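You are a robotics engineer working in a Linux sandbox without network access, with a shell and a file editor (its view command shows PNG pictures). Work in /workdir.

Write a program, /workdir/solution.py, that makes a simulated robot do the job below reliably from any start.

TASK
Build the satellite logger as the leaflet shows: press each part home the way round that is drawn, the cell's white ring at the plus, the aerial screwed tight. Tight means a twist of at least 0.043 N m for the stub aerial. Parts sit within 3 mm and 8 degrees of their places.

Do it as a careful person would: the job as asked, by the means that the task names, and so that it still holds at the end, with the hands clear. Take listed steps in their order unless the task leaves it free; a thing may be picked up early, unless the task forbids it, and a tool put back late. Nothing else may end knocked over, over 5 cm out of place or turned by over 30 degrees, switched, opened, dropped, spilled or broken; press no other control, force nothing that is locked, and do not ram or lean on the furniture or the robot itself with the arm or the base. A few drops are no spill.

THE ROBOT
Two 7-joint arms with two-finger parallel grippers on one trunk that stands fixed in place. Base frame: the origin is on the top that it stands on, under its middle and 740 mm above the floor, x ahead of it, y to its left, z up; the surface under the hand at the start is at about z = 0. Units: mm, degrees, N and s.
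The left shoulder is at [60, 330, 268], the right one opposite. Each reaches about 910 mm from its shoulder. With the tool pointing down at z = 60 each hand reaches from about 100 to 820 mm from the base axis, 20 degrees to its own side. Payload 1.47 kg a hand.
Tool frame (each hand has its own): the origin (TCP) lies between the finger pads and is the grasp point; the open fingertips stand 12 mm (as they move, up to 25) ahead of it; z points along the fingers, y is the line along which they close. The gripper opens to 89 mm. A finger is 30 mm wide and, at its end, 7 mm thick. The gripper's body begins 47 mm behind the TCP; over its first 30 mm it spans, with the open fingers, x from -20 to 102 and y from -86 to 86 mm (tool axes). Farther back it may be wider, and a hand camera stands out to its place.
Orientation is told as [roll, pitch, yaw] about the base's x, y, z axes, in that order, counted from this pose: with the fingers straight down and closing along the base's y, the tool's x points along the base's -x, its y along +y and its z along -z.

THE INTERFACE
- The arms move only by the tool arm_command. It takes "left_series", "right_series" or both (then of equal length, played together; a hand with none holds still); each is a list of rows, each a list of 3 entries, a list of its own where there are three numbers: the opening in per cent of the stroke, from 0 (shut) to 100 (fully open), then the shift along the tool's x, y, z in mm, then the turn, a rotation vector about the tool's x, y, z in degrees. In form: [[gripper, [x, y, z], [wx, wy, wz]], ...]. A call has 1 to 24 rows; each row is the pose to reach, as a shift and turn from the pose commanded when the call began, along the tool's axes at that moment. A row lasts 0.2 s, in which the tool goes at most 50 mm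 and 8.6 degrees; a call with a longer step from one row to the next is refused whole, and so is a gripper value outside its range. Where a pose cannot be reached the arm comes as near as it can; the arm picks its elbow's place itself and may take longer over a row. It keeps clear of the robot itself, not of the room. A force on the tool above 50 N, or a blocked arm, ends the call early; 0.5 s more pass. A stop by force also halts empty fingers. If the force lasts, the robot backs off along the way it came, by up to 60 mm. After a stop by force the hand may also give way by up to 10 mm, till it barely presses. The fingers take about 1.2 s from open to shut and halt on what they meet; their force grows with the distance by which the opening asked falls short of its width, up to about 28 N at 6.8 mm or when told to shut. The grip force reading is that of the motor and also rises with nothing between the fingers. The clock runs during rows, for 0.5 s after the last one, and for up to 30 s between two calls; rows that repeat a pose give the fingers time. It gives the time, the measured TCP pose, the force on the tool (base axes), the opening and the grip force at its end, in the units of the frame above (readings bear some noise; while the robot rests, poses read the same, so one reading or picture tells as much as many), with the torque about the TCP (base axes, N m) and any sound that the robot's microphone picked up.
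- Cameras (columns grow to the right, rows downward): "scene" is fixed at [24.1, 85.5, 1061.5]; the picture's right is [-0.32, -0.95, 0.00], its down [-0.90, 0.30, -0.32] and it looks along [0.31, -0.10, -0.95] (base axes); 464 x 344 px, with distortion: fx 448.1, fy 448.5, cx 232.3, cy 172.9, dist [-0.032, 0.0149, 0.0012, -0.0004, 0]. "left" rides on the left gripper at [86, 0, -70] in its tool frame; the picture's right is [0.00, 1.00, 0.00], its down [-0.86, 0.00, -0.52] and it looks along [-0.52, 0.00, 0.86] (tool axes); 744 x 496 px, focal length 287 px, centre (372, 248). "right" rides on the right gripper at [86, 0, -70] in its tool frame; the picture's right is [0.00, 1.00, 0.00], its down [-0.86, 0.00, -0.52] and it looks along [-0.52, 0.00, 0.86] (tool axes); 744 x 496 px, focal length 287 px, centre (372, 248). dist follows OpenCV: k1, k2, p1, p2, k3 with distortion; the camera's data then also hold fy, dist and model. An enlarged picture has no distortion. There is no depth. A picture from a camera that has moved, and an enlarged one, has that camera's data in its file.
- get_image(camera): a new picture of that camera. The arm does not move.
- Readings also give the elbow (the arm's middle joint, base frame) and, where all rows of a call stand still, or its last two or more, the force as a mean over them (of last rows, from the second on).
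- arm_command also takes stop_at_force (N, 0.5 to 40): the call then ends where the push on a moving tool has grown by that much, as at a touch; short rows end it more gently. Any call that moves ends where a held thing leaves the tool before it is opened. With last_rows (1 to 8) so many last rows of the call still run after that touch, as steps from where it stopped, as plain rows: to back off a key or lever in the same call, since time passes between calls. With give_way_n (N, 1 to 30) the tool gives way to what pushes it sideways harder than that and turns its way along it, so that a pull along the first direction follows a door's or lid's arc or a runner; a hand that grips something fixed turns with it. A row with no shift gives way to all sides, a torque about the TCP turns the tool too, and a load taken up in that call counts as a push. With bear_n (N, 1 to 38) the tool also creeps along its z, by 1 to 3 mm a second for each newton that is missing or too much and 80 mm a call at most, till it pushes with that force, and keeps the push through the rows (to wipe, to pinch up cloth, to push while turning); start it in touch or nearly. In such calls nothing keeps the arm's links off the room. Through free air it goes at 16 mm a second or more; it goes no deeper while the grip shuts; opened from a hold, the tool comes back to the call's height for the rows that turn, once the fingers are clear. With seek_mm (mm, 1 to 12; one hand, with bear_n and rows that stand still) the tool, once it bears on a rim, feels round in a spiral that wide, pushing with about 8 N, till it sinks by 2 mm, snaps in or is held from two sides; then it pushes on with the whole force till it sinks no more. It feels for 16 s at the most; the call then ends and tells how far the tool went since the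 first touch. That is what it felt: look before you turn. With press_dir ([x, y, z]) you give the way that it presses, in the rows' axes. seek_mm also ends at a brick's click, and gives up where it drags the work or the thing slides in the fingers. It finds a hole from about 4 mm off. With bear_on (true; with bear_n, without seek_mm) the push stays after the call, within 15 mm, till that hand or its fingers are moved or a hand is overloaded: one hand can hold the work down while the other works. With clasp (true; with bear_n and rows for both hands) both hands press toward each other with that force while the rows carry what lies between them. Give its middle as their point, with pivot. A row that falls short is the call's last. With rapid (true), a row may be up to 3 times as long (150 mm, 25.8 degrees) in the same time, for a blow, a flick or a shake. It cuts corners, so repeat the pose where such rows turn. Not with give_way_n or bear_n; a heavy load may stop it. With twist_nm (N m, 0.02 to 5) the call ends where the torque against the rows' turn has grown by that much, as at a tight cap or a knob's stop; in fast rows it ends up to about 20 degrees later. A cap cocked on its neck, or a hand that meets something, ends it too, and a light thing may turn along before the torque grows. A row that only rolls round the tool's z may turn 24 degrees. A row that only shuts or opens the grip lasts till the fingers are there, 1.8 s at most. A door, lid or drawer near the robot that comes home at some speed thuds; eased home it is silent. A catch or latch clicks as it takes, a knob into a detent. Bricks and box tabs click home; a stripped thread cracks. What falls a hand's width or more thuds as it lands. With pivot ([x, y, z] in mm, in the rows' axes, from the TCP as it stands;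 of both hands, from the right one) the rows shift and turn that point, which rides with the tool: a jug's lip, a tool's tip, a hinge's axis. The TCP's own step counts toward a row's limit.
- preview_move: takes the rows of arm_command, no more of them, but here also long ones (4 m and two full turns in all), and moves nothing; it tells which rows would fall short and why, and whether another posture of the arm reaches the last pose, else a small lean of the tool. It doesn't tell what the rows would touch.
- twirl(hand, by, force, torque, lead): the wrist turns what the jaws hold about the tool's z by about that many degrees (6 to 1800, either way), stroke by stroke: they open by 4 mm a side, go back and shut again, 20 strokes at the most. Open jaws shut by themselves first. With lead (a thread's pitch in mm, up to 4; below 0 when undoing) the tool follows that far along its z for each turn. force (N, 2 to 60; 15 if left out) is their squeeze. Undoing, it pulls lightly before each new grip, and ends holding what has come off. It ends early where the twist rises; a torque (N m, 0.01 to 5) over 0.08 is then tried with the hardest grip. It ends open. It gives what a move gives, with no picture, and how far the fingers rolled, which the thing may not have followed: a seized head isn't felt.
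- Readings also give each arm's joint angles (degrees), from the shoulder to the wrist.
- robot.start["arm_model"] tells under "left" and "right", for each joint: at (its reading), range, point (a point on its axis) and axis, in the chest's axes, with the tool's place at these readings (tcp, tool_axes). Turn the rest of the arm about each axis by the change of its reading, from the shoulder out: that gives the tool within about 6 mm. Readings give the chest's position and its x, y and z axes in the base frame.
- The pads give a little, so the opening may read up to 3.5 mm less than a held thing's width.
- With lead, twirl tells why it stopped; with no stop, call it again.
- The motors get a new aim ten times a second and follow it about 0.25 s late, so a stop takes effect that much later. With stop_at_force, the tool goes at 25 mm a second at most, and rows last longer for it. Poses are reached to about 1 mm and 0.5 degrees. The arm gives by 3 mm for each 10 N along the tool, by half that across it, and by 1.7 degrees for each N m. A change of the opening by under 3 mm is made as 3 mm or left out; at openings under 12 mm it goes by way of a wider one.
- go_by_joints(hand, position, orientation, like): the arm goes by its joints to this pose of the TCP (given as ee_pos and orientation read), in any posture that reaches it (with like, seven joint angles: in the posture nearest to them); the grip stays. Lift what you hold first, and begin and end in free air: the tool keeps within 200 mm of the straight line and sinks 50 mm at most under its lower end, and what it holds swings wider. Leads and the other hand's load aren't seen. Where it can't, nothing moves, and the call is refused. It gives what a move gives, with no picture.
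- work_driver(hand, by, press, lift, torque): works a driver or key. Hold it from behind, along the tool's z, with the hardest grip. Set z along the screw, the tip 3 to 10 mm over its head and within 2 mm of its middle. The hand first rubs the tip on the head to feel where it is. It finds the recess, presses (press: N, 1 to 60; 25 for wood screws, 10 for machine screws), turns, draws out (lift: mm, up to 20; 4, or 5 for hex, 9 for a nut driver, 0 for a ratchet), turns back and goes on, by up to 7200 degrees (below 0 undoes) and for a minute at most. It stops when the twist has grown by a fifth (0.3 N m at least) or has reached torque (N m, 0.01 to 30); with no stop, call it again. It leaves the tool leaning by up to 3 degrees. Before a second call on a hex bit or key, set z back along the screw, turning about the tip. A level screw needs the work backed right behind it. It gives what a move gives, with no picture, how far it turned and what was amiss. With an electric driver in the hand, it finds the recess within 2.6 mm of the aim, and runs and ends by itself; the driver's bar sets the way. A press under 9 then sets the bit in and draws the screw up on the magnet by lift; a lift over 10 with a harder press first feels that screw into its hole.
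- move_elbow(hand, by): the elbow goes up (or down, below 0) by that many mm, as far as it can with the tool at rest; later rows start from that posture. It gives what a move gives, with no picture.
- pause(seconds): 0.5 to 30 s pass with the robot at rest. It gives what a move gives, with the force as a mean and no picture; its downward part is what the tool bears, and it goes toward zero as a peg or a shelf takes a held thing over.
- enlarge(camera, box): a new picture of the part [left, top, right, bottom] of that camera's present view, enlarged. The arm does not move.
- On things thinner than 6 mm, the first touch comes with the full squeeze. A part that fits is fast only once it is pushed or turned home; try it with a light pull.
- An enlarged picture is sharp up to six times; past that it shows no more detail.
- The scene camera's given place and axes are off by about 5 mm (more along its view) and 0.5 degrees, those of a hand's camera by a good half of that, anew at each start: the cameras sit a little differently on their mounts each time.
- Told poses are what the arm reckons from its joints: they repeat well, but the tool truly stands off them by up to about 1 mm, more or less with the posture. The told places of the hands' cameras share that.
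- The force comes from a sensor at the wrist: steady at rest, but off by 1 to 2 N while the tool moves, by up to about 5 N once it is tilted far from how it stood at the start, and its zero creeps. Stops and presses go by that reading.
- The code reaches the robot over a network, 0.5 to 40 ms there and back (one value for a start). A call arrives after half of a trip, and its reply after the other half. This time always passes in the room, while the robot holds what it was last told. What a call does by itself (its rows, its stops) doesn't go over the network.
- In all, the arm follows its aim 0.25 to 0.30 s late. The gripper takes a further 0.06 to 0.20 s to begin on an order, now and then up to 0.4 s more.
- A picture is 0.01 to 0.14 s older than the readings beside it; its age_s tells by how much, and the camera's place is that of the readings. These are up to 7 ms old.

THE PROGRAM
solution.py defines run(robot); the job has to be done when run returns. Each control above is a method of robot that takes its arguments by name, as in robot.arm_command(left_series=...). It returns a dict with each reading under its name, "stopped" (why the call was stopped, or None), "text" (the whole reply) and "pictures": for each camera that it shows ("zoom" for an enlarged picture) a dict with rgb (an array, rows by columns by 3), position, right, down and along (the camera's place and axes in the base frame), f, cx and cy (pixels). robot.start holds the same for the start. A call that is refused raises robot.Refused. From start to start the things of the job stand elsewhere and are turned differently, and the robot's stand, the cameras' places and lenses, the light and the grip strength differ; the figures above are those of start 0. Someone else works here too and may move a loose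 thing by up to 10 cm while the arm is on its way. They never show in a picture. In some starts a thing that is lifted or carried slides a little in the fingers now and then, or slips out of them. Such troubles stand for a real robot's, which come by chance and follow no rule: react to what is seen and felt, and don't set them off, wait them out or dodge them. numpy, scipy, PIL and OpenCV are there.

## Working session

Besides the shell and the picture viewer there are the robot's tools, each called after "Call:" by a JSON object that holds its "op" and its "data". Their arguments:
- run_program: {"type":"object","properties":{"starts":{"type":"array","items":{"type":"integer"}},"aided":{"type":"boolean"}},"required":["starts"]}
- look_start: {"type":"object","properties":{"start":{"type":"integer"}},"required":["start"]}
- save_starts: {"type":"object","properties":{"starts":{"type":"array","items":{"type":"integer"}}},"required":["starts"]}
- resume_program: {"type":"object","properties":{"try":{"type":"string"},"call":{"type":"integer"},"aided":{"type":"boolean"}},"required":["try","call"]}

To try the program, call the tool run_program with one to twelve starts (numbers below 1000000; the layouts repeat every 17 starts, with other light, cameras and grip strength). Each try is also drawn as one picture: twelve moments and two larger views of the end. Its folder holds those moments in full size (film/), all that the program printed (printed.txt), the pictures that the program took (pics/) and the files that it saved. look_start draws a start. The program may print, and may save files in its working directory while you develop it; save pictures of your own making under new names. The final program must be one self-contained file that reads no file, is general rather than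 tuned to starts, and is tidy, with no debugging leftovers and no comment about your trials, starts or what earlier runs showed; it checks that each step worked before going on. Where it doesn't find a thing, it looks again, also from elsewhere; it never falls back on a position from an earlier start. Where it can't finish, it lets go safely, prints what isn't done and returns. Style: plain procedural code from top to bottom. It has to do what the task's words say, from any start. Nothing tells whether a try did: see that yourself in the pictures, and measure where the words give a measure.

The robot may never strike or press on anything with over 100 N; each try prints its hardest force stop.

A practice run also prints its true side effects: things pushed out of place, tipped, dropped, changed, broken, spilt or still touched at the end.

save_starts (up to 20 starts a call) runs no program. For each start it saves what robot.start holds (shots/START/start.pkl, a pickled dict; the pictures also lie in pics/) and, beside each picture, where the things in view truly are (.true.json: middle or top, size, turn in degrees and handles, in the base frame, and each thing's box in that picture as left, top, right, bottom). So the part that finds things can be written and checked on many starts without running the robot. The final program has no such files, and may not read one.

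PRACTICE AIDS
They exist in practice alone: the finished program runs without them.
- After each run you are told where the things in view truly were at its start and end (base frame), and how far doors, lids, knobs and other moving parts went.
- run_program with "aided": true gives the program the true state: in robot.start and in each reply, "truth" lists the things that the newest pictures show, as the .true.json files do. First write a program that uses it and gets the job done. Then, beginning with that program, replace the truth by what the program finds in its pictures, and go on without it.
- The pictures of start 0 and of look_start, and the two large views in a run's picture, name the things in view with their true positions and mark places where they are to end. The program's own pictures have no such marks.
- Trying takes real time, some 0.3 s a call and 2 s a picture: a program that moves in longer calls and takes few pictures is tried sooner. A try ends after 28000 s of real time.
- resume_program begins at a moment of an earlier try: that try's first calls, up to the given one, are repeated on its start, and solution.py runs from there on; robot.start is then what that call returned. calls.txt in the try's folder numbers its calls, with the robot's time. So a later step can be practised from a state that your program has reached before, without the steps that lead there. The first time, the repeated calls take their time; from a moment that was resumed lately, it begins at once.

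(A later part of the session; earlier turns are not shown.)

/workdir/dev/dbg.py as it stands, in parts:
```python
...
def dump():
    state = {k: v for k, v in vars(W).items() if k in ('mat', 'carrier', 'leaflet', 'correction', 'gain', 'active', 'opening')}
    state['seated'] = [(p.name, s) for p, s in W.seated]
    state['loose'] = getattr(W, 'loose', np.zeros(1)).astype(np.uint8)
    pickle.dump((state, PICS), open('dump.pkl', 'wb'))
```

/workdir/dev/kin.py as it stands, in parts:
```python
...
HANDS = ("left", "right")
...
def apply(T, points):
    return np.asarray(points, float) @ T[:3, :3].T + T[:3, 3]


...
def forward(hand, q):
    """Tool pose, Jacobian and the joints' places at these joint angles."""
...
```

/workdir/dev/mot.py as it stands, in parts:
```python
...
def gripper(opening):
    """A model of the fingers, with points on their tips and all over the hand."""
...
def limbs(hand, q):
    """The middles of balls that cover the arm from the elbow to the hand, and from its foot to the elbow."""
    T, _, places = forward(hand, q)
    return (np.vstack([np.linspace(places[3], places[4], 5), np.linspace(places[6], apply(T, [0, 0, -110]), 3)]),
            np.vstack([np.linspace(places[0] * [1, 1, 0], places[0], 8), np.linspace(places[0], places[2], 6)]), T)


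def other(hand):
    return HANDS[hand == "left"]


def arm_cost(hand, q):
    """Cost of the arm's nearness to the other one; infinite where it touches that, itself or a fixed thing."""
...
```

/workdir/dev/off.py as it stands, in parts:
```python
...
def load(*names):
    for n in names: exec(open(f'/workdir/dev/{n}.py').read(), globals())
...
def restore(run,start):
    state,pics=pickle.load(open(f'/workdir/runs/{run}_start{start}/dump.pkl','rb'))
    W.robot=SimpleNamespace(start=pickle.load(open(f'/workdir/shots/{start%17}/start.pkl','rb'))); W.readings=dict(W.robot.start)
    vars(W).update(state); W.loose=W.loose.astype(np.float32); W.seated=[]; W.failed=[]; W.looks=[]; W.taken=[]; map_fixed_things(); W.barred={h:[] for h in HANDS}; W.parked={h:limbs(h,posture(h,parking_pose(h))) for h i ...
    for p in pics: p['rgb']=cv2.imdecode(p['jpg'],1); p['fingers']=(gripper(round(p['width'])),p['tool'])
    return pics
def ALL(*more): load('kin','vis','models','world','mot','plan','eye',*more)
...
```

```bash
cd /workdir; cat > tmp/r6.py <<'E'
exec(open('dev/off.py').read()); ALL('find')
pics=restore('026',18)
D=pickle.load(open('runs/029_start18/coll.pkl','rb'))+pickle.load(open('runs/029_start19/coll.pkl','rb'))
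print('blocked')
for h,q,q0,q1,qo,res in D:
    if res.startswith('stopped'):
        print(h,np.round(q),np.round(q1),np.round(forward(h,q)[2][3]),np.round(forward(h,q1)[2][3]),res[20:80])
ok=[(h,forward(h,q1)[2][3],np.abs(q1-q).max()) for h,q,q0,q1,qo,res in D if res=='ok']
for hh in HANDS: print(hh,np.round(sorted([e[0] for h,e,d in ok if h==hh])[:15]))
print('far from like',sum(d>10 for h,e,d in ok),len(ok))
rows=[]
for h,q,q0,q1,qo,res in D:
    if res.startswith('stopped'): continue
    outer,inner,T=limbs(h,q); oo,oi,_=limbs(other(h),qo); pts=apply(T,gripper(89).points)
    lo=lambda a:a[a[:,2]<=200]; hi=lambda a:a[a[:,2]>200]
    f=[cdist(pts,lo(inner)).min(),cdist(pts,hi(inner)).min(),cdist(pts,lo(oi)).min(),cdist(pts,hi(oi)).min(),np.hypot(*pts[:,:2].T).min(),np.hypot(*outer[:,:2].T).min(),cdist(outer,oi).min(),cdist(outer,oo).min(),cdist(outer[5:],inner).min()]
    lab=2 if res!='ok' else int(np.abs(q1-q).max()>10)
    rows.append((lab,h,f,T[:3,3],q))
print('ownlo ownhi othlo othhi pole_hand pole_arm arm-inner arm-outer wrist-own')
for lab,h,f,p,q in sorted(rows,key=lambda r:-r[0]):
    if lab: print(lab,h[0],np.round(f).astype(int),np.round(p).astype(int),np.round(q).astype(int),round(arm_cost(h,q),1))
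F=np.array([r[2] for r in rows if r[0]==0]); print(np.round(np.percentile(F,[0,2,5,10],axis=0)))
pickle.dump(rows,open('tmp/coll_rows.pkl','wb'))
E
python3 tmp/r6.py | cut -c1-170
```

```text
blocked
right [ 83. -90.  -0. 168. -12.  87. -32.] [ 78. -69.   2. 156.  -7.  74. -46.] [  26. -621.  318.] [   6. -579.  422.] : the arm was blocked (forearm on something outsid
right [ 85. -81.   0. 163. -15.  84. -71.] [  66.  -68.    1.  168.  -19.   68. -109.] [  36. -611.  365.] [ -45. -560.  426.] : the arm was blocked (forearm on something
right [  75.  -75.   -0.  161.    0.   94. -153.] [  56.  -71.    2.  162.    1.   88. -144.] [ -11. -591.  393.] [ -86. -544.  415.] : the arm was blocked (forearm on so
right [ 74. -76.  -0. 157.   0.  99. 138.] [ 72. -69.   4. 157.  -6.  94. 140.] [ -13. -591.  391.] [ -20. -571.  423.] : the arm was blocked (forearm on something outsid
right [ 86. -82.  -0. 155.   0. 107. 168.] [ 78. -70.   3. 150.   2.  98. 158.] [  41. -613.  360.] [   3. -580.  419.] : the arm was blocked (forearm on something outsid
right [ -5. -69.  -0. 173.   0.  76.  39.] [ 77. -67.   4. 149.   3.  96. 157.] [-194. -308.  422.] [  -0. -572.  431.] : the arm was blocked (forearm on something outsid
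right [141. -68.  -0. 163. -36. 103.  35.] [ 59. -71.   1. 164. -13.  92. -22.] [ 257. -488.  425.] [ -76. -551.  413.] : the arm was blocked (forearm on something outsid
right [ 51. -85.   0. 179. -11.  69. -29.] [ 52. -75.   1. 170. -11.  71. -27.] [-120. -554.  346.] [-105. -544.  394.] : the arm was blocked (forearm on something outsid
right [ 88. -71.   0. 168. -19.  89.   5.] [ 85. -65.   2. 166. -18.  86.   3.] [  52. -589.  414.] [  38. -572.  440.] : the arm was blocked (upper arm on something outs
right [ 65. -86.  -0. 177.   0.  89. -17.] [ 61. -69.   5. 160.   0.  91. -36.] [ -61. -592.  340.] [ -68. -549.  424.] : the arm was blocked (forearm on something outsid
left [-234. -222. -221. -220. -214. -212. -207. -193. -187. -182. -177. -171. -166. -165. -155.]
right [-218. -215. -209. -209. -195. -193. -186. -177. -177. -177. -173. -170. -164. -163. -157.]
far from like 3 464
ownlo ownhi othlo othhi pole_hand pole_arm arm-inner arm-outer wrist-own
2 l [108  72 641 570 315 198 409 452 150] [121 389 281] [-44 -86   0 157   0 109 170] inf
2 l [467 424  94  78 198 129 181 253 501] [ 171 -193  207] [ 78  13   0 104   0  63  31] 1.0
2 l [441 427  98  74 166 134 184 270 503] [ 183 -195  181] [ 77  16   0 105   0  59 -74] inf
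2 l [ 98 101 567 565 284 283 484 521 174] [257 258 146] [ -23  -61    0  180   42   73 -105] 0.4
2 l [404 355 123 106 139 178 211 303 451] [ 125 -130  233] [  69   23    0   88   24  100 -142] 0.2
2 l [422 380 172 113 113 134 219 259 484] [ 171 -149  283] [  77    3    0  105    0   73 -154] 0.5
2 l [130  73 621 562 303 158 380 412 170] [182 317 290] [-56 -60   0 153  25 118 120] inf
2 l [516 450  75  86 257 117 144 262 515] [ 279 -260  164] [ 81  29   0  95 -49  57 -35] inf
2 l [521 432 132  92 256 148 189 249 495] [ 225 -264  222] [  74   30    0   78    0   73 -116] inf
2 r [447 370 153 129 201 123 177 218 469] [275 145 210] [ 80  29   0  84 -31  93 154] 1.6
2 r [507 427 143  78 225 150 194 238 493] [216 245 250] [ 75  24   0  81   0  75 -82] inf
2 r [545 331  98  84 283 116 142 222 411] [250 211 181] [ 81  57   0  41 -25 113  30] inf
2 r [112  73 645 573 334 314 547 585 178] [ 178 -351  289] [-10 -77   0 154   0 102  53] inf
2 r [431 414  81  72 115 117 167 245 493] [140 179 191] [  81   10    0  110    0   59 -137] inf
2 r [544 421 138  85 267 144 189 231 487] [225 284 236] [  75   34    0   68    0   78 -120] inf
2 r [568 419  69  93 278 125 147 260 479] [233 261 115] [ 79  48   0  64 -14  82  -3] inf
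2 r [487 432 149 110 231 156 209 260 500] [228 227 230] [  73   22    0   88    0   70 -113] 0.8
2 r [426 408  85  71 122 117 178 268 488] [142 167 162] [ 81  10   0 116   0  54 -37] inf
2 r [612 442 113  69 306 163 173 295 507] [176 398 221] [  72   43    0   66   43   59 -169] inf
2 r [476 445 133 101 191 129 196 263 505] [189 260 293] [ 78   1   0 122  16  18 -54] 0.7
2 r [117  68 503 477 221 298 556 585 140] [ 235 -240  246] [  69 -117    0  181  -32   91   53] inf
2 r [512 433  82  71 246 142 172 250 505] [202 238 193] [76 24  0 91  0 65 38] inf
2 r [466 418 175  93 177 142 206 244 494] [195 193 279] [ 76  12   0  94   0  74 -56] inf
2 r [547 345  75  71 259 142 154 283 436] [195 280 127] [ 75  63   0  36   5 101 123] inf
2 r [425 412 119  71 138 125 174 245 495] [155 182 205] [ 79  11   0 108   0  62 -76] inf
2 l [457 447 154 134 220 134 199 306 506] [ 292 -200  162] [ 77  18   0 113 -55  47 147] 0.2
2 l [489 404 128 133 247 120 155 276 482] [ 294 -197  122] [ 79  43   0  77 -34  84 -97] 0.8
2 l [424 424  93 105 139 148 172 315 494] [  88 -217  177] [ 75  13   0 116  52  53 110] 0.9
2 l [413 400 153 127 114 120 195 259 478] [ 137 -183  257] [ 80  -5   0 124   6  41 114] 0.5
2 l [443 413 169 134 199 194 256 336 485] [ 173 -192  275] [ 65   0   0 118  47  55   0] 0.1
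2 l [443 405 151 100 162 130 191 238 492] [ 163 -181  283] [79  8  0 98  0 74 71] 1.3
2 l [418 400 127  93 138 123 187 246 490] [ 153 -169  241] [ 79   7   0 107   0  67 -97] 1.1
2 l [498 437 136  96 230 143 177 248 500] [ 203 -245  218] [76 24  0 86  0 69 80] 1.4
2 l [544 474 106  76 258 137 157 265 523] [ 206 -315  208] [ 77  24   0  95   3  41 116] inf
2 l [550 450  99  95 280 125 152 281 503] [ 257 -287  101] [ 79  45   0  74 -22  66 100] 1.7
2 l [498 428  89  84 236 143 165 261 505] [ 205 -253  181] [ 76  28   0  88   0  65 156] inf
2 l [112  81 452 400 148 264 515 546 189] [106 201 246] [ 33 -43   0 153  19 106 -92] inf
2 r [476 412 130  97 206 136 179 234 501] [193 224 232] [ 77  19   0  92   0  69 158] 1.8
2 r [426 392 148 103 165 133 186 244 496] [169 180 229] [ 78  10   0 105   0  65 168] 1.3
2 r [418 389 173 113 134 122 212 247 470] [148 127 278] [ 79  -2   0 111   0  71  33] 0.6
2 r [376 370 141 122  89 127 231 303 450] [152 111 177] [ 78   0   0 126   0  54 -35] 0.3
2 r [461 447  77  68 180 153 186 306 512] [160 269 209] [ 73  14   0 113  53  38 153] inf
2 r [518 406 192 109 239 158 224 235 481] [232 242 297] [ 73  25   0  73   0  82 -96] 1.3
2 r [535 418 156 116 245 152 210 235 485] [234 261 266] [  74   29    0   71    0   80 -128] 1.1
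2 r [617 417 111  71 310 135 157 208 489] [155 359 273] [77 39  0 58 18 73 26] inf
2 r [444 414 149  94 173 138 197 243 492] [173 174 271] [ 77   8   0 101   0  72  52] 1.0
1 l [348 349 250 243 179 188 319 391 441] [294 -56 134] [ 66   3   0 132 -28  46 107] 0.0
1 l [ 74  85 445 443 180 255 521 568 174] [166 193 108] [ 52 -65   0 182   0  63  78] 0.4
1 r [ 78  89 382 385  75 166 462 519 177] [  65 -153  106] [ 88 -63   0 181   0  62 -80] 0.3
[[ 70.  67.  80.  72.  66. 116. 156. 193. 141.]
 [ 81.  73.  98.  90.  69. 124. 182. 243. 163.]
 [ 92.  78. 116. 107.  76. 134. 192. 262. 172.]
 [106.  87. 145. 127.  87. 144. 218. 283. 186.]]
```

```bash
cd /workdir && ls && wc -l dev/*.py
```

```text
dev
pics
runs
shots
solution.py
start0
tmp
    42 dev/base.py
    19 dev/carr.py
    18 dev/close.py
     7 dev/data.py
    32 dev/dbg.py
   193 dev/eye.py
   114 dev/find.py
    17 dev/grip.py
   229 dev/job.py
   119 dev/kin.py
    17 dev/leaf.py
   103 dev/models.py
   184 dev/mot.py
    61 dev/mot0.py
    67 dev/off.py
   165 dev/plan.py
    14 dev/res.py
    34 dev/sheet.py
    28 dev/t1.py
    26 dev/t10.py
    11 dev/t11.py
    37 dev/t12.py
    38 dev/t13.py
    28 dev/t2.py
    11 dev/t3.py
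    44 dev/t4.py
    24 dev/t5.py
    40 dev/t6.py
    49 dev/t7.py
   132 dev/t8.py
    16 dev/t9.py
   332 dev/vis.py
    94 dev/world.py
  2345 total
```

```bash
cd /workdir && cat dev/kin.py dev/vis.py
```

```text
import numpy as np
import cv2
from functools import cache
from itertools import product
from types import SimpleNamespace
from scipy.fft import irfft2, next_fast_len, rfft2
from scipy.ndimage import gaussian_filter
from scipy.optimize import least_squares
from scipy.spatial import ConvexHull
from scipy.spatial.distance import cdist
from scipy.spatial.transform import Rotation

HANDS = ("left", "right")
SIDE = {"left": 1, "right": -1}
W = SimpleNamespace()


def frame(position=(0, 0, 0), rotation=None):
    T = np.eye(4)
    T[:3, 3] = position
    if rotation is not None:
        T[:3, :3] = rotation
    return T


def turn(axis, degrees):
    """Rotation matrix about "x", "y" or "z"."""
    return Rotation.from_euler(axis, degrees, degrees=True).as_matrix()


def apply(T, points):
    return np.asarray(points, float) @ T[:3, :3].T + T[:3, 3]


def shifted(T, shift):
    return frame(T[:3, 3] + shift, T[:3, :3])


def nudge(T, step):
    """T moved in its own axes by three shifts (mm) and a rotation vector (rad)."""
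    return T @ frame(step[:3], Rotation.from_rotvec(step[3:]).as_matrix())


def step_between(A, B):
    D = np.linalg.inv(A) @ B
    return np.r_[D[:3, 3], Rotation.from_matrix(D[:3, :3]).as_rotvec()]


def angle_between(a, b):
    return np.degrees(np.arctan2(np.linalg.norm(np.cross(a, b)), np.dot(a, b)))


UP = np.array([0.0, 0.0, 1.0])
DOWN = np.diag([-1.0, 1.0, -1.0])


def pointing_down(position, yaw):
    return frame(position, turn("z", yaw) @ DOWN)


def call(name, **arguments):
    reply = getattr(W.robot, name)(**arguments)
    W.readings.update(reply)
    return reply


def tool(hand):
    angles = W.readings[hand + "_orientation"]
    return frame(W.readings[hand + "_ee_pos"], turn("xyz", angles) @ DOWN)


def joints(hand):
    return np.array(W.readings[hand + "_joint angles"], float)


def forward(hand, q):
    """Tool pose, Jacobian and the joints' places at these joint angles."""
    model = W.robot.start["arm_model"][hand]
    T = frame(W.robot.start["chest position"])
    points, axes = [], []
    for point, axis, change in zip(model["point"], model["axis"], np.radians(q - model["at"])):
        points.append(apply(T, point))
        axes.append(T[:3, :3] @ axis)
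        R = cv2.Rodrigues(np.array(axis) / np.linalg.norm(axis) * change)[0]
        T = T @ frame(point - R @ point, R)
    u, _, vt = np.linalg.svd(np.array(model["tool_axes"]).T)
    T = T @ frame(model["tcp"], u @ vt)
    return T, np.hstack([np.cross(axes, T[:3, 3] - points), axes]).T, np.array(points)


def inverse(hand, T, q):
    """Joint angles for a tool pose with the elbow up, found from q; None if out of reach."""
    q = np.array(q, float)
    scale = np.array([1, 1, 1, 300, 300, 300])
    for _ in range(40):
        now, J, _ = forward(hand, q)
        spin = cv2.Rodrigues(T[:3, :3] @ now[:3, :3].T)[0].ravel()
        error = np.r_[np.r_[T[:3, 3] - now[:3, 3], spin] * scale, -np.radians(q[2]) * 300]
        if np.linalg.norm(error) < 0.5:
            return q
        J = np.vstack([J * scale[:, None], np.eye(7)[2] * 300])
        step = np.degrees(np.linalg.solve(J.T @ J + 100 * np.eye(7), J.T @ error))
        q += step * min(1, 25 / np.abs(step).max())
    return None


def bearing(hand, position):
    return np.degrees(np.arctan2(position[1] - 330 * SIDE[hand], position[0] - 60))


def posture(hand, T):
    """The natural joint angles for a tool pose; None if out of reach."""
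    azimuth = bearing(hand, T[:3, 3])
    level = Rotation.align_vectors([[0, 0, -1]], [T[:3, 2]])[0].as_matrix() @ T[:3, 0]
    wrist = SIDE[hand] * (np.degrees(np.arctan2(level[1], level[0])) - azimuth)
    q = inverse(hand, T, [-SIDE[hand] * azimuth, 0, 0, 120, 0, 60, wrist])
    if q is not None:
        q[6] = (q[6] + 180) % 360 - 180
    return q


# ---------------------------------------------------------------- solid models

def box(colour, x, y, width, depth, low, high, rim=None, sides=4, taper=1.0):
    """An upright box; rim is the colour of its sides where that differs."""
    return SimpleNamespace(colour=colour, rim=rim or colour, sides=sides, taper=taper,
                           middle=np.array([x, y, (low + high) / 2]), half=np.array([width, depth, high - low]) / 2)


def rod(colour, x, y, diameter, low, high, rim=None, taper=1.0):
    return box(colour, x, y, diameter, diameter, low, high, rim, 24, taper)


def corners_of(solid):
    """The lower and the upper corners of a solid."""
    angles = np.arange(solid.sides) * 2 * np.pi / solid.sides
    ring = np.array([[1, -1], [1, 1], [-1, 1], [-1, -1]]) if solid.sides == 4 else np.c_[np.cos(angles), np.sin(angles)]
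    return [solid.middle + solid.half * np.c_[ring * scale, np.full(solid.sides, z)] for scale, z in ((1, -1), (solid.taper, 1))]


def unit(vectors):
    return vectors / (np.linalg.norm(vectors, axis=-1, keepdims=True) + 1e-12)


def spread(length, spacing):
    count = max(1, int(round(length / spacing)))
    return (np.arange(count) + 0.5) / count


def build(solids, spacing):
    """A model: the planes of each solid, and sample points along the edges and on the faces.

    An edge row holds the point, the direction, the normals of both faces and their colour numbers.
    A face row holds the point, the normal, the area and the colour number.
    """
    planes, edges, faces = [], [], []
    for index, solid in enumerate(solids):
        cap, rim, height = 2 * index, 2 * index + 1, 2 * solid.half[2]
        lower, upper = corners_of(solid)
        normals = unit(np.cross(np.roll(lower, -1, axis=0) - lower, upper - lower))
        planes.append((np.vstack([normals, UP, -UP]), np.r_[(normals * lower).sum(1), upper[0, 2], -lower[0, 2]] - 0.01))
        for k, normal in enumerate(normals):
            following = (k + 1) % solid.sides
            for ring, out in ((upper, UP), (lower, -UP)):
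                run = ring[following] - ring[k]
                edges += [np.r_[ring[k] + t * run, unit(run), normal, out, rim, cap] for t in spread(np.linalg.norm(run), spacing)]
            if height > 1:
                rise, length = upper[k] - lower[k], np.linalg.norm(run)
                edges += [np.r_[lower[k] + t * rise, unit(rise), normal, normals[k - 1], rim, rim] for t in spread(height, spacing)]
                spots = [lower[k] + t * rise + s * run * (1 + t * (solid.taper - 1))
                         for s in spread(length, 2 * spacing) for t in spread(height, 2 * spacing)]
                faces += [np.r_[spot, normal, length * height / len(spots), rim] for spot in spots]
        xs, ys = (2 * spread(2 * half, 2 * spacing) - 1 for half in solid.half[:2])
        for scale, z in ((1, -1), (solid.taper, 1)):
            area = 4 * solid.half[0] * solid.half[1] * scale ** 2 / len(xs) / len(ys)
            faces += [np.r_[solid.middle + solid.half * (x * scale, y * scale, z), z * UP, area, cap]
                      for x in xs for y in ys if solid.sides == 4 or np.hypot(x, y) < 1]
    corners = np.vstack([ring for solid in solids for ring in corners_of(solid)])
    model = SimpleNamespace(solids=solids, planes=planes, edges=np.array(edges), faces=np.array(faces),
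                            colours=np.array([(solid.colour, solid.rim) for solid in solids]).ravel(),
                            hull=corners[ConvexHull(corners).vertices])
    model.faces = model.faces[~hidden(model, model.faces[:, :3], model.faces[:, :3] + 0.3 * model.faces[:, 3:6])]
    return model


def hidden(model, points, eye):
    """Which of the points a solid of the model hides from the eye."""
    result = np.zeros(len(points), bool)
    for normal, offset in model.planes:
        rate = (eye - points) @ normal.T
        rate[np.abs(rate) < 1e-9] = 1e-9
        t = (offset - points @ normal.T) / rate
        enter = np.where(rate < 0, t, 0).max(1).clip(0)
        result |= np.where(rate > 0, t, 1).min(1).clip(None, 1) > enter
    return result


# ---------------------------------------------------------------- pictures

def project(view, points):
    """Array positions (column, row) and depths of points in the base frame."""
    local = (points - view.pose[:3, 3]) @ view.pose[:3, :3]
    depth = np.maximum(local[..., 2], 1e-3)
    return view.f * local[..., :2] / depth[..., None] + view.centre, depth


def inside(view, pixels, margin=0):
    rows, columns = view.rgb.shape[:2]
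    return (pixels >= margin).all(-1) & (pixels[..., 0] <= columns - 1 - margin) & (pixels[..., 1] <= rows - 1 - margin)


def sample(image, pixels, mode=cv2.INTER_LINEAR):
    return cv2.remap(image, pixels.astype(np.float32), None, mode, borderMode=cv2.BORDER_REPLICATE)


def blocked(view, points, blockers):
    """Which of the points other things (pairs of model and pose) hide in the view."""
    result = np.zeros(len(points), bool)
    for model, T in blockers:
        back = np.linalg.inv(T)
        result |= hidden(model, apply(back, points), apply(back, view.pose[:3, 3]))
    return result


def edge_offsets(model, T, view, reach, blockers):
    """How far the picture's edges lie from the outlines of the model's colours, in mm across the view."""
    eye = apply(np.linalg.inv(T), view.pose[:3, 3])
    edges = model.edges
    first, second = (((eye - edges[:, :3]) * edges[:, k:k + 3]).sum(1) > 0 for k in (6, 9))
    colours = model.colours[edges[:, 12:14].astype(int)]
    pixels, depth = project(view, apply(T, edges[:, :3]))
    keep = (first != second) | (first & (colours[:, 0] != colours[:, 1]))
    keep &= inside(view, pixels, 3 + reach * view.f / np.median(depth))
    keep[keep] = ~hidden(model, edges[keep, :3], eye) & ~blocked(view, apply(T, edges[keep, :3]), view.blockers + blockers)
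    if not keep.any():
        return None
    edges, second, colours = edges[keep], second[keep], np.where(second, colours[:, 1], colours[:, 0])[keep]
    normals = unit(np.cross(edges[:, 3:6], eye - edges[:, :3]))
    outward = (normals * np.where(second[:, None], edges[:, 6:9], edges[:, 9:12])).sum(1)
    normals = (normals * np.sign(outward)[:, None]) @ T[:3, :3].T
    points, steps = apply(T, edges[:, :3]), np.linspace(-1.25, 1.25, 31) * reach
    lines = points[:, None] + steps[:, None] * normals[:, None]
    pixels = project(view, lines)[0]
    way = unit(pixels[:, -1:] - pixels[:, :1])
    slope = sample(view.slopes[0], pixels) * way[..., :1] + sample(view.slopes[1], pixels) * way[..., 1:]
    strength, fitting = np.sqrt((slope ** 2).mean(2)), np.ones(lines.shape[:2])
    for colour in set(colours):
        rows, aside = colours == colour, 0.6 * normals[colours == colour, None]
        if colour in SHADE:
            strength[rows] = (-SHADE[colour] * slope[rows].mean(2)).clip(0)
        else:
            fitting[rows] += (lookup(view, colour, lines[rows] - aside) - lookup(view, colour, lines[rows] + aside)).clip(-0.7)
    left, peak, right = strength[:, :-2], strength[:, 1:-1], strength[:, 2:]
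    merit = np.sqrt(peak) * ((peak > left) & (peak >= right)) * (fitting * np.exp(-(steps / reach) ** 2))[:, 1:-1]
    rows, best = np.arange(len(edges)), merit.argmax(1)
    left, peak, right = left[rows, best], peak[rows, best], right[rows, best]
    fine = (right - left) / np.maximum(2 * (2 * peak - left - right), 1e-6)
    offsets = steps[1:-1][best] + fine.clip(-0.5, 0.5) * (steps[1] - steps[0])
    weights = (merit.max(1) > 0) * peak ** 2 / (peak ** 2 + 9)
    return SimpleNamespace(edges=edges, points=points, normals=normals, offsets=offsets, weights=weights)


def moved(T, step, axes):
    """T shifted, and turned about its own origin, along the given axes."""
    return frame(T[:3, 3] + axes @ step[:3], Rotation.from_rotvec(axes @ step[3:6]).as_matrix() @ T[:3, :3])


def refine(model, T, views, reaches, freedom=(20, 20, 20, 30, 30, 30), axes=np.eye(3), blockers=(), prior=None):
    """Pose at which the model's outlines lie on the edges in the views, and the share of them that do.

    freedom is how far (mm, degrees) the pose is expected to differ from the prior along the axes.
    All outlines may also swell or shrink a little together, and each of several views may shift
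    a little by itself, as the arm's readings do.
    """
    prior = T if prior is None else prior
    stiffness = 1 / np.r_[freedom[:3], np.radians(freedom[3:]), 0.06, [0.3 if len(views) > 1 else 1e-3] * 3 * len(views)] ** 2
    drift, share = np.zeros((len(views), 3)), 0.0
    for reach in reaches:
        blocks, offsets, weights = [], [], []
        for k, view in enumerate(views):
            found = edge_offsets(model, shifted(T, drift[k]), view, reach, list(blockers))
            if found:
                block = np.zeros((len(found.offsets), len(stiffness)))
                block[:, :3] = found.normals @ axes
                block[:, 3:6] = np.cross(found.points - T[:3, 3], found.normals) @ axes
                block[:, 6] = 1
                block[:, 7 + 3 * k:10 + 3 * k] = found.normals
                blocks.append(block)
                offsets.append(found.offsets)
                weights.append(found.weights)
        if not blocks:
            return T, 0.0
        J, offsets, weights = np.vstack(blocks), np.concatenate(offsets), np.concatenate(weights)
        spin = Rotation.from_matrix(T[:3, :3] @ prior[:3, :3].T).as_rotvec()
        so_far = np.r_[(T[:3, 3] - prior[:3, 3]) @ axes, spin @ axes, 0, drift.ravel()]
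        step = np.zeros(len(stiffness))
        for width in (0.7, 0.5, 0.35, 0.25, 0.25):
            w = weights / (1 + ((offsets - J @ step) / (width * reach)) ** 2) ** 2 / max(0.4, reach / 2) ** 2
            step = np.linalg.solve((J.T * w) @ J + np.diag(stiffness), (J.T * w) @ offsets - stiffness * so_far)
        T, drift = moved(T, step, axes), drift + step[7:].reshape(-1, 3)
        share = float(np.mean(weights * (np.abs(offsets - J @ step) < 0.4 * reach)))
    return T, share


SHADE = {"white": 1, "silk": 1, "black": -1}
PALETTE = {"mat": (125, 145, 158), "table": (175, 171, 160), "navy": (8, 26, 48), "cloth": (35, 85, 135),
           "green": (35, 125, 55), "teal": (35, 122, 84), "red": (150, 18, 4), "purple": (90, 22, 122),
           "blue": (12, 72, 145), "yellow": (140, 110, 4), "gold": (210, 170, 40), "brown": (62, 52, 36),
           "black": (24, 19, 13), "olive": (85, 75, 30), "grey": (55, 48, 42), "metal": (200, 196, 188), "cream": (205, 195, 175), "white": (200, 195, 180)}


def colour_tables():
    """For each colour, how much (-1 to 1) a pixel value speaks for it: over the table, over either, over the mat."""
    density = {}
    for name, rgb in PALETTE.items():
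        matt = name in ("mat", "table")
        shade, glare = np.meshgrid(np.linspace(0.3, 1.5, 49), np.r_[0, np.geomspace(0.002, 0.02 if matt else 0.35, 30)])
        weight = np.exp(-((shade - 0.95) / 0.45) ** 2) * np.where(glare == 0, 25, 1)
        pixels = 255 * ((shade[..., None] * rgb / 255) ** 2.2 + glare[..., None]).clip(0, 0.999) ** (1 / 2.2)
        counts = np.histogramdd(pixels.reshape(-1, 3), 43, [(0, 258)] * 3, weights=weight.ravel())[0]
        density[name] = gaussian_filter(counts / counts.sum(), 0.9 if matt else 1.3).ravel()
    for name in ("teal", "brown", "blue"):
        density[name] = 0.65 * density[name] + 0.25 * density["metal"] + 0.05 * (density["gold"] + density["black"])
    density["olive"] = 0.8 * density["olive"] + 0.1 * (density["table"] + density["black"])
    density["glass"] = 0.6 * density["black"] + 0.2 * (density["grey"] + density["metal"])
    density["mirror"] = (density["metal"] + density["mat"] + density["table"]) / 3
    anything = 1 / 43 ** 3
    floor = np.array([share * density["mat"] + (1 - share) * density["table"] for share in (0.02, 0.5, 0.98)])
    tables = {"floor": np.tanh(np.log((floor + 0.01 * anything) / (2 * anything + 0.5 * density["black"])))}
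    for name, own in density.items():
        rest = 0.15 * anything + sum(0.08 * density[other] for other in ("black", "navy", "cloth") if other != name)
        rest = rest + (floor if name != "mat" else 0 * floor + density["table"] + anything)
        tables[name] = (own - rest) / (own + rest)
    return {name: table.astype(np.float32).ravel() for name, table in tables.items()}


TABLES = colour_tables()


def white_balance(images):
    """Gains that bring the mat and the table in these images to their colours."""
    pixels = np.vstack([image[::6, ::6].reshape(-1, 3) for image in images]).astype(float)
    pixels = pixels[pixels.min(1) > 70]
    blueness = pixels[:, 2] / pixels[:, 0]
    nominal = np.where((blueness > 1.09)[:, None], PALETTE["mat"], PALETTE["table"])
    ratio = (nominal / pixels)[(blueness > 0.78) & (blueness < 1.6)]
    return np.median(ratio / ratio[:, 1:2], axis=0) * np.median(ratio[:, 1])


def make_view(picture, correction=np.eye(4), gain=1.0, mat=None, blockers=()):
    """A picture with its camera's corrected pose, its gradients and the colour bin of each pixel."""
    axes = np.c_[picture["right"], picture["down"], picture["along"]]
    told = frame(picture["position"], Rotation.from_matrix(axes).as_matrix())
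    smooth = cv2.GaussianBlur(picture["rgb"].astype(np.float32), (0, 0), 0.9)
    view = SimpleNamespace(rgb=picture["rgb"], f=picture["f"], centre=np.array([picture["cx"], picture["cy"]]) - 0.5,
                           told=told, pose=told @ correction, blockers=list(blockers), maps={},
                           slopes=[cv2.Sobel(smooth, -1, dx, 1 - dx, scale=1 / 8) for dx in (1, 0)])
    ground = 1
    if mat is not None:
        rows, columns = np.indices(smooth.shape[:2])
        rays = np.dstack([columns - view.centre[0], rows - view.centre[1], 0 * rows + view.f]) @ view.pose[:3, :3].T
        spots = view.pose[:3, 3] + rays * (view.pose[2, 3] - MAT_TOP / 2) / np.maximum(-rays[..., 2:], 1)
        ground = np.digitize(within_mat(mat, spots), (-6, 6))
    view.balanced = (smooth * gain).clip(0, 255).astype(np.uint8)
    view.bins = (view.balanced // 6).astype(np.int32) @ [43 * 43, 43, 1] + ground * 43 ** 3
    return view


def within_mat(mat, points):
    """How far (mm) the points lie inside the mat's outline."""
    return (np.array(MAT_SIZE) / 2 - np.abs(apply(np.linalg.inv(mat), points)[..., :2])).min(-1)


def likeness(view, colour):
    """Image of how much each pixel speaks for the colour."""
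    if colour not in view.maps:
        view.maps[colour] = TABLES[colour][view.bins]
    return view.maps[colour]


def lookup(view, colour, points):
    """The likeness at the places of a 2-D array of points; 0 outside the picture."""
    pixels = project(view, points)[0].clip(-9, 2000).astype(np.float32)
    return cv2.remap(likeness(view, colour), pixels, None, cv2.INTER_LINEAR)


# ---------------------------------------------------------------- finding a model's pose

def visible_faces(model, T, view):
    """For each colour, the model's face points that the view shows and the areas that they cover in it."""
    eye = apply(np.linalg.inv(T), view.pose[:3, 3])
    faces = model.faces[model.faces[:, 3:6] @ eye > 0]
    faces = faces[~hidden(model, faces[:, :3], eye) & ~blocked(view, apply(T, faces[:, :3]), view.blockers)]
    colours = model.colours[faces[:, 7].astype(int)]
    areas = faces[:, 6] * (faces[:, 3:6] @ eye) / np.linalg.norm(eye)
    return [(colour, faces[colours == colour], areas[colours == colour]) for colour in sorted(set(colours) & set(TABLES))]


def agreement(model, poses, views):
    """For each of some poses near the first, the area (mm2) of the model whose colours the views confirm."""
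    poses, score = np.array(poses), np.zeros(len(poses))
    for view in views:
        sight = unit(np.einsum("kji,kj->ki", poses[:, :3, :3], view.pose[:3, 3] - poses[:, :3, 3]))
        for colour, faces, _ in visible_faces(model, poses[0], view):
            points = faces[:, :3] @ poses[:, :3, :3].transpose(0, 2, 1) + poses[:, None, :3, 3]
            score += (lookup(view, colour, points) * (sight @ faces[:, 3:6].T).clip(0)) @ faces[:, 6]
    return score / len(views)


def search(model, views, place, rotations, lifts, cell, radius):
    """For each rotation, the best pose of the model standing within radius of a place; the best come first."""
    size = next_fast_len(int(2 * (radius + np.ptp(model.hull, axis=0).max() * 0.7) / cell), real=True)
    plane = place[2] + np.mean(lifts) + np.ptp(model.hull[:, 2]) / 2
    steps = ((np.arange(3 * size) - 1) / 3 - size // 2) * cell
    grid = np.dstack(np.broadcast_arrays(place[0] + steps[:, None], place[1] + steps[None], plane))
    spectra = [{colour: rfft2(cv2.resize(lookup(view, colour, grid), (size, size), interpolation=cv2.INTER_AREA))
                for colour in set(model.colours) & set(TABLES)} for view in views]
    waves = np.dstack(np.meshgrid(np.fft.fftfreq(size), np.fft.rfftfreq(size), indexing="ij"))
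    rays = np.array([(place[0], place[1], plane) - view.pose[:3, 3] for view in views])
    parallax = np.array([[np.exp(-2j * np.pi * waves @ ray[:2] / ray[2] * lift / cell) for ray in rays] for lift in lifts])
    shifts = (np.arange(size) - size // 2) * cell
    outside = np.hypot(shifts[:, None], shifts[None]) > radius
    found = []
    for R in rotations:
        hull = model.hull @ R.T
        T = frame(place - np.r_[hull[:, :2].mean(0), hull[:, 2].min()], R)
        products = np.zeros(parallax.shape[1:], complex)
        for product, view, spectrum in zip(products, views, spectra):
            eye = view.pose[:3, 3]
            for colour, faces, areas in visible_faces(model, T, view):
                ray = apply(T, faces[:, :3]) - eye
                cells = np.round((eye[:2] + ray[:, :2] * (plane - eye[2]) / ray[:, 2:] - place[:2]) / cell).astype(int) % size
                product += spectrum[colour] * rfft2(np.bincount(cells @ [size, 1], areas, size * size).reshape(size, size)).conj()
        scores = np.where(outside, -np.inf, irfft2((parallax * products).sum(1), (size, size)))
        k, i, j = np.unravel_index(scores.argmax(), scores.shape)
        found.append((scores.max() / len(views), shifted(T, [shifts[i], shifts[j], lifts[k]])))
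    return sorted(found, key=lambda entry: -entry[0])


def polish(model, T, views, scatter, rounds=6):
    """The pose near T whose colours agree best, by rounds of random trials; scatter is in mm and degrees."""
    random, scatter = np.random.default_rng(0), np.r_[scatter[:3], np.radians(scatter[3:])]
    for _ in range(rounds):
        steps = random.normal(size=(120, 6)) * scatter
        steps[0] = 0
        poses = np.tile(T, (len(steps), 1, 1))
        poses[:, :3, :3] = Rotation.from_rotvec(steps[:, 3:]).as_matrix() @ T[:3, :3]
        poses[:, :3, 3] += steps[:, :3]
        best = steps[np.argsort(-agreement(model, poses, views))[:12]]
        T, scatter = moved(T, best.mean(0), np.eye(3)), 0.3 * scatter + 0.7 * np.sqrt((best ** 2).mean(0))
    return T
```

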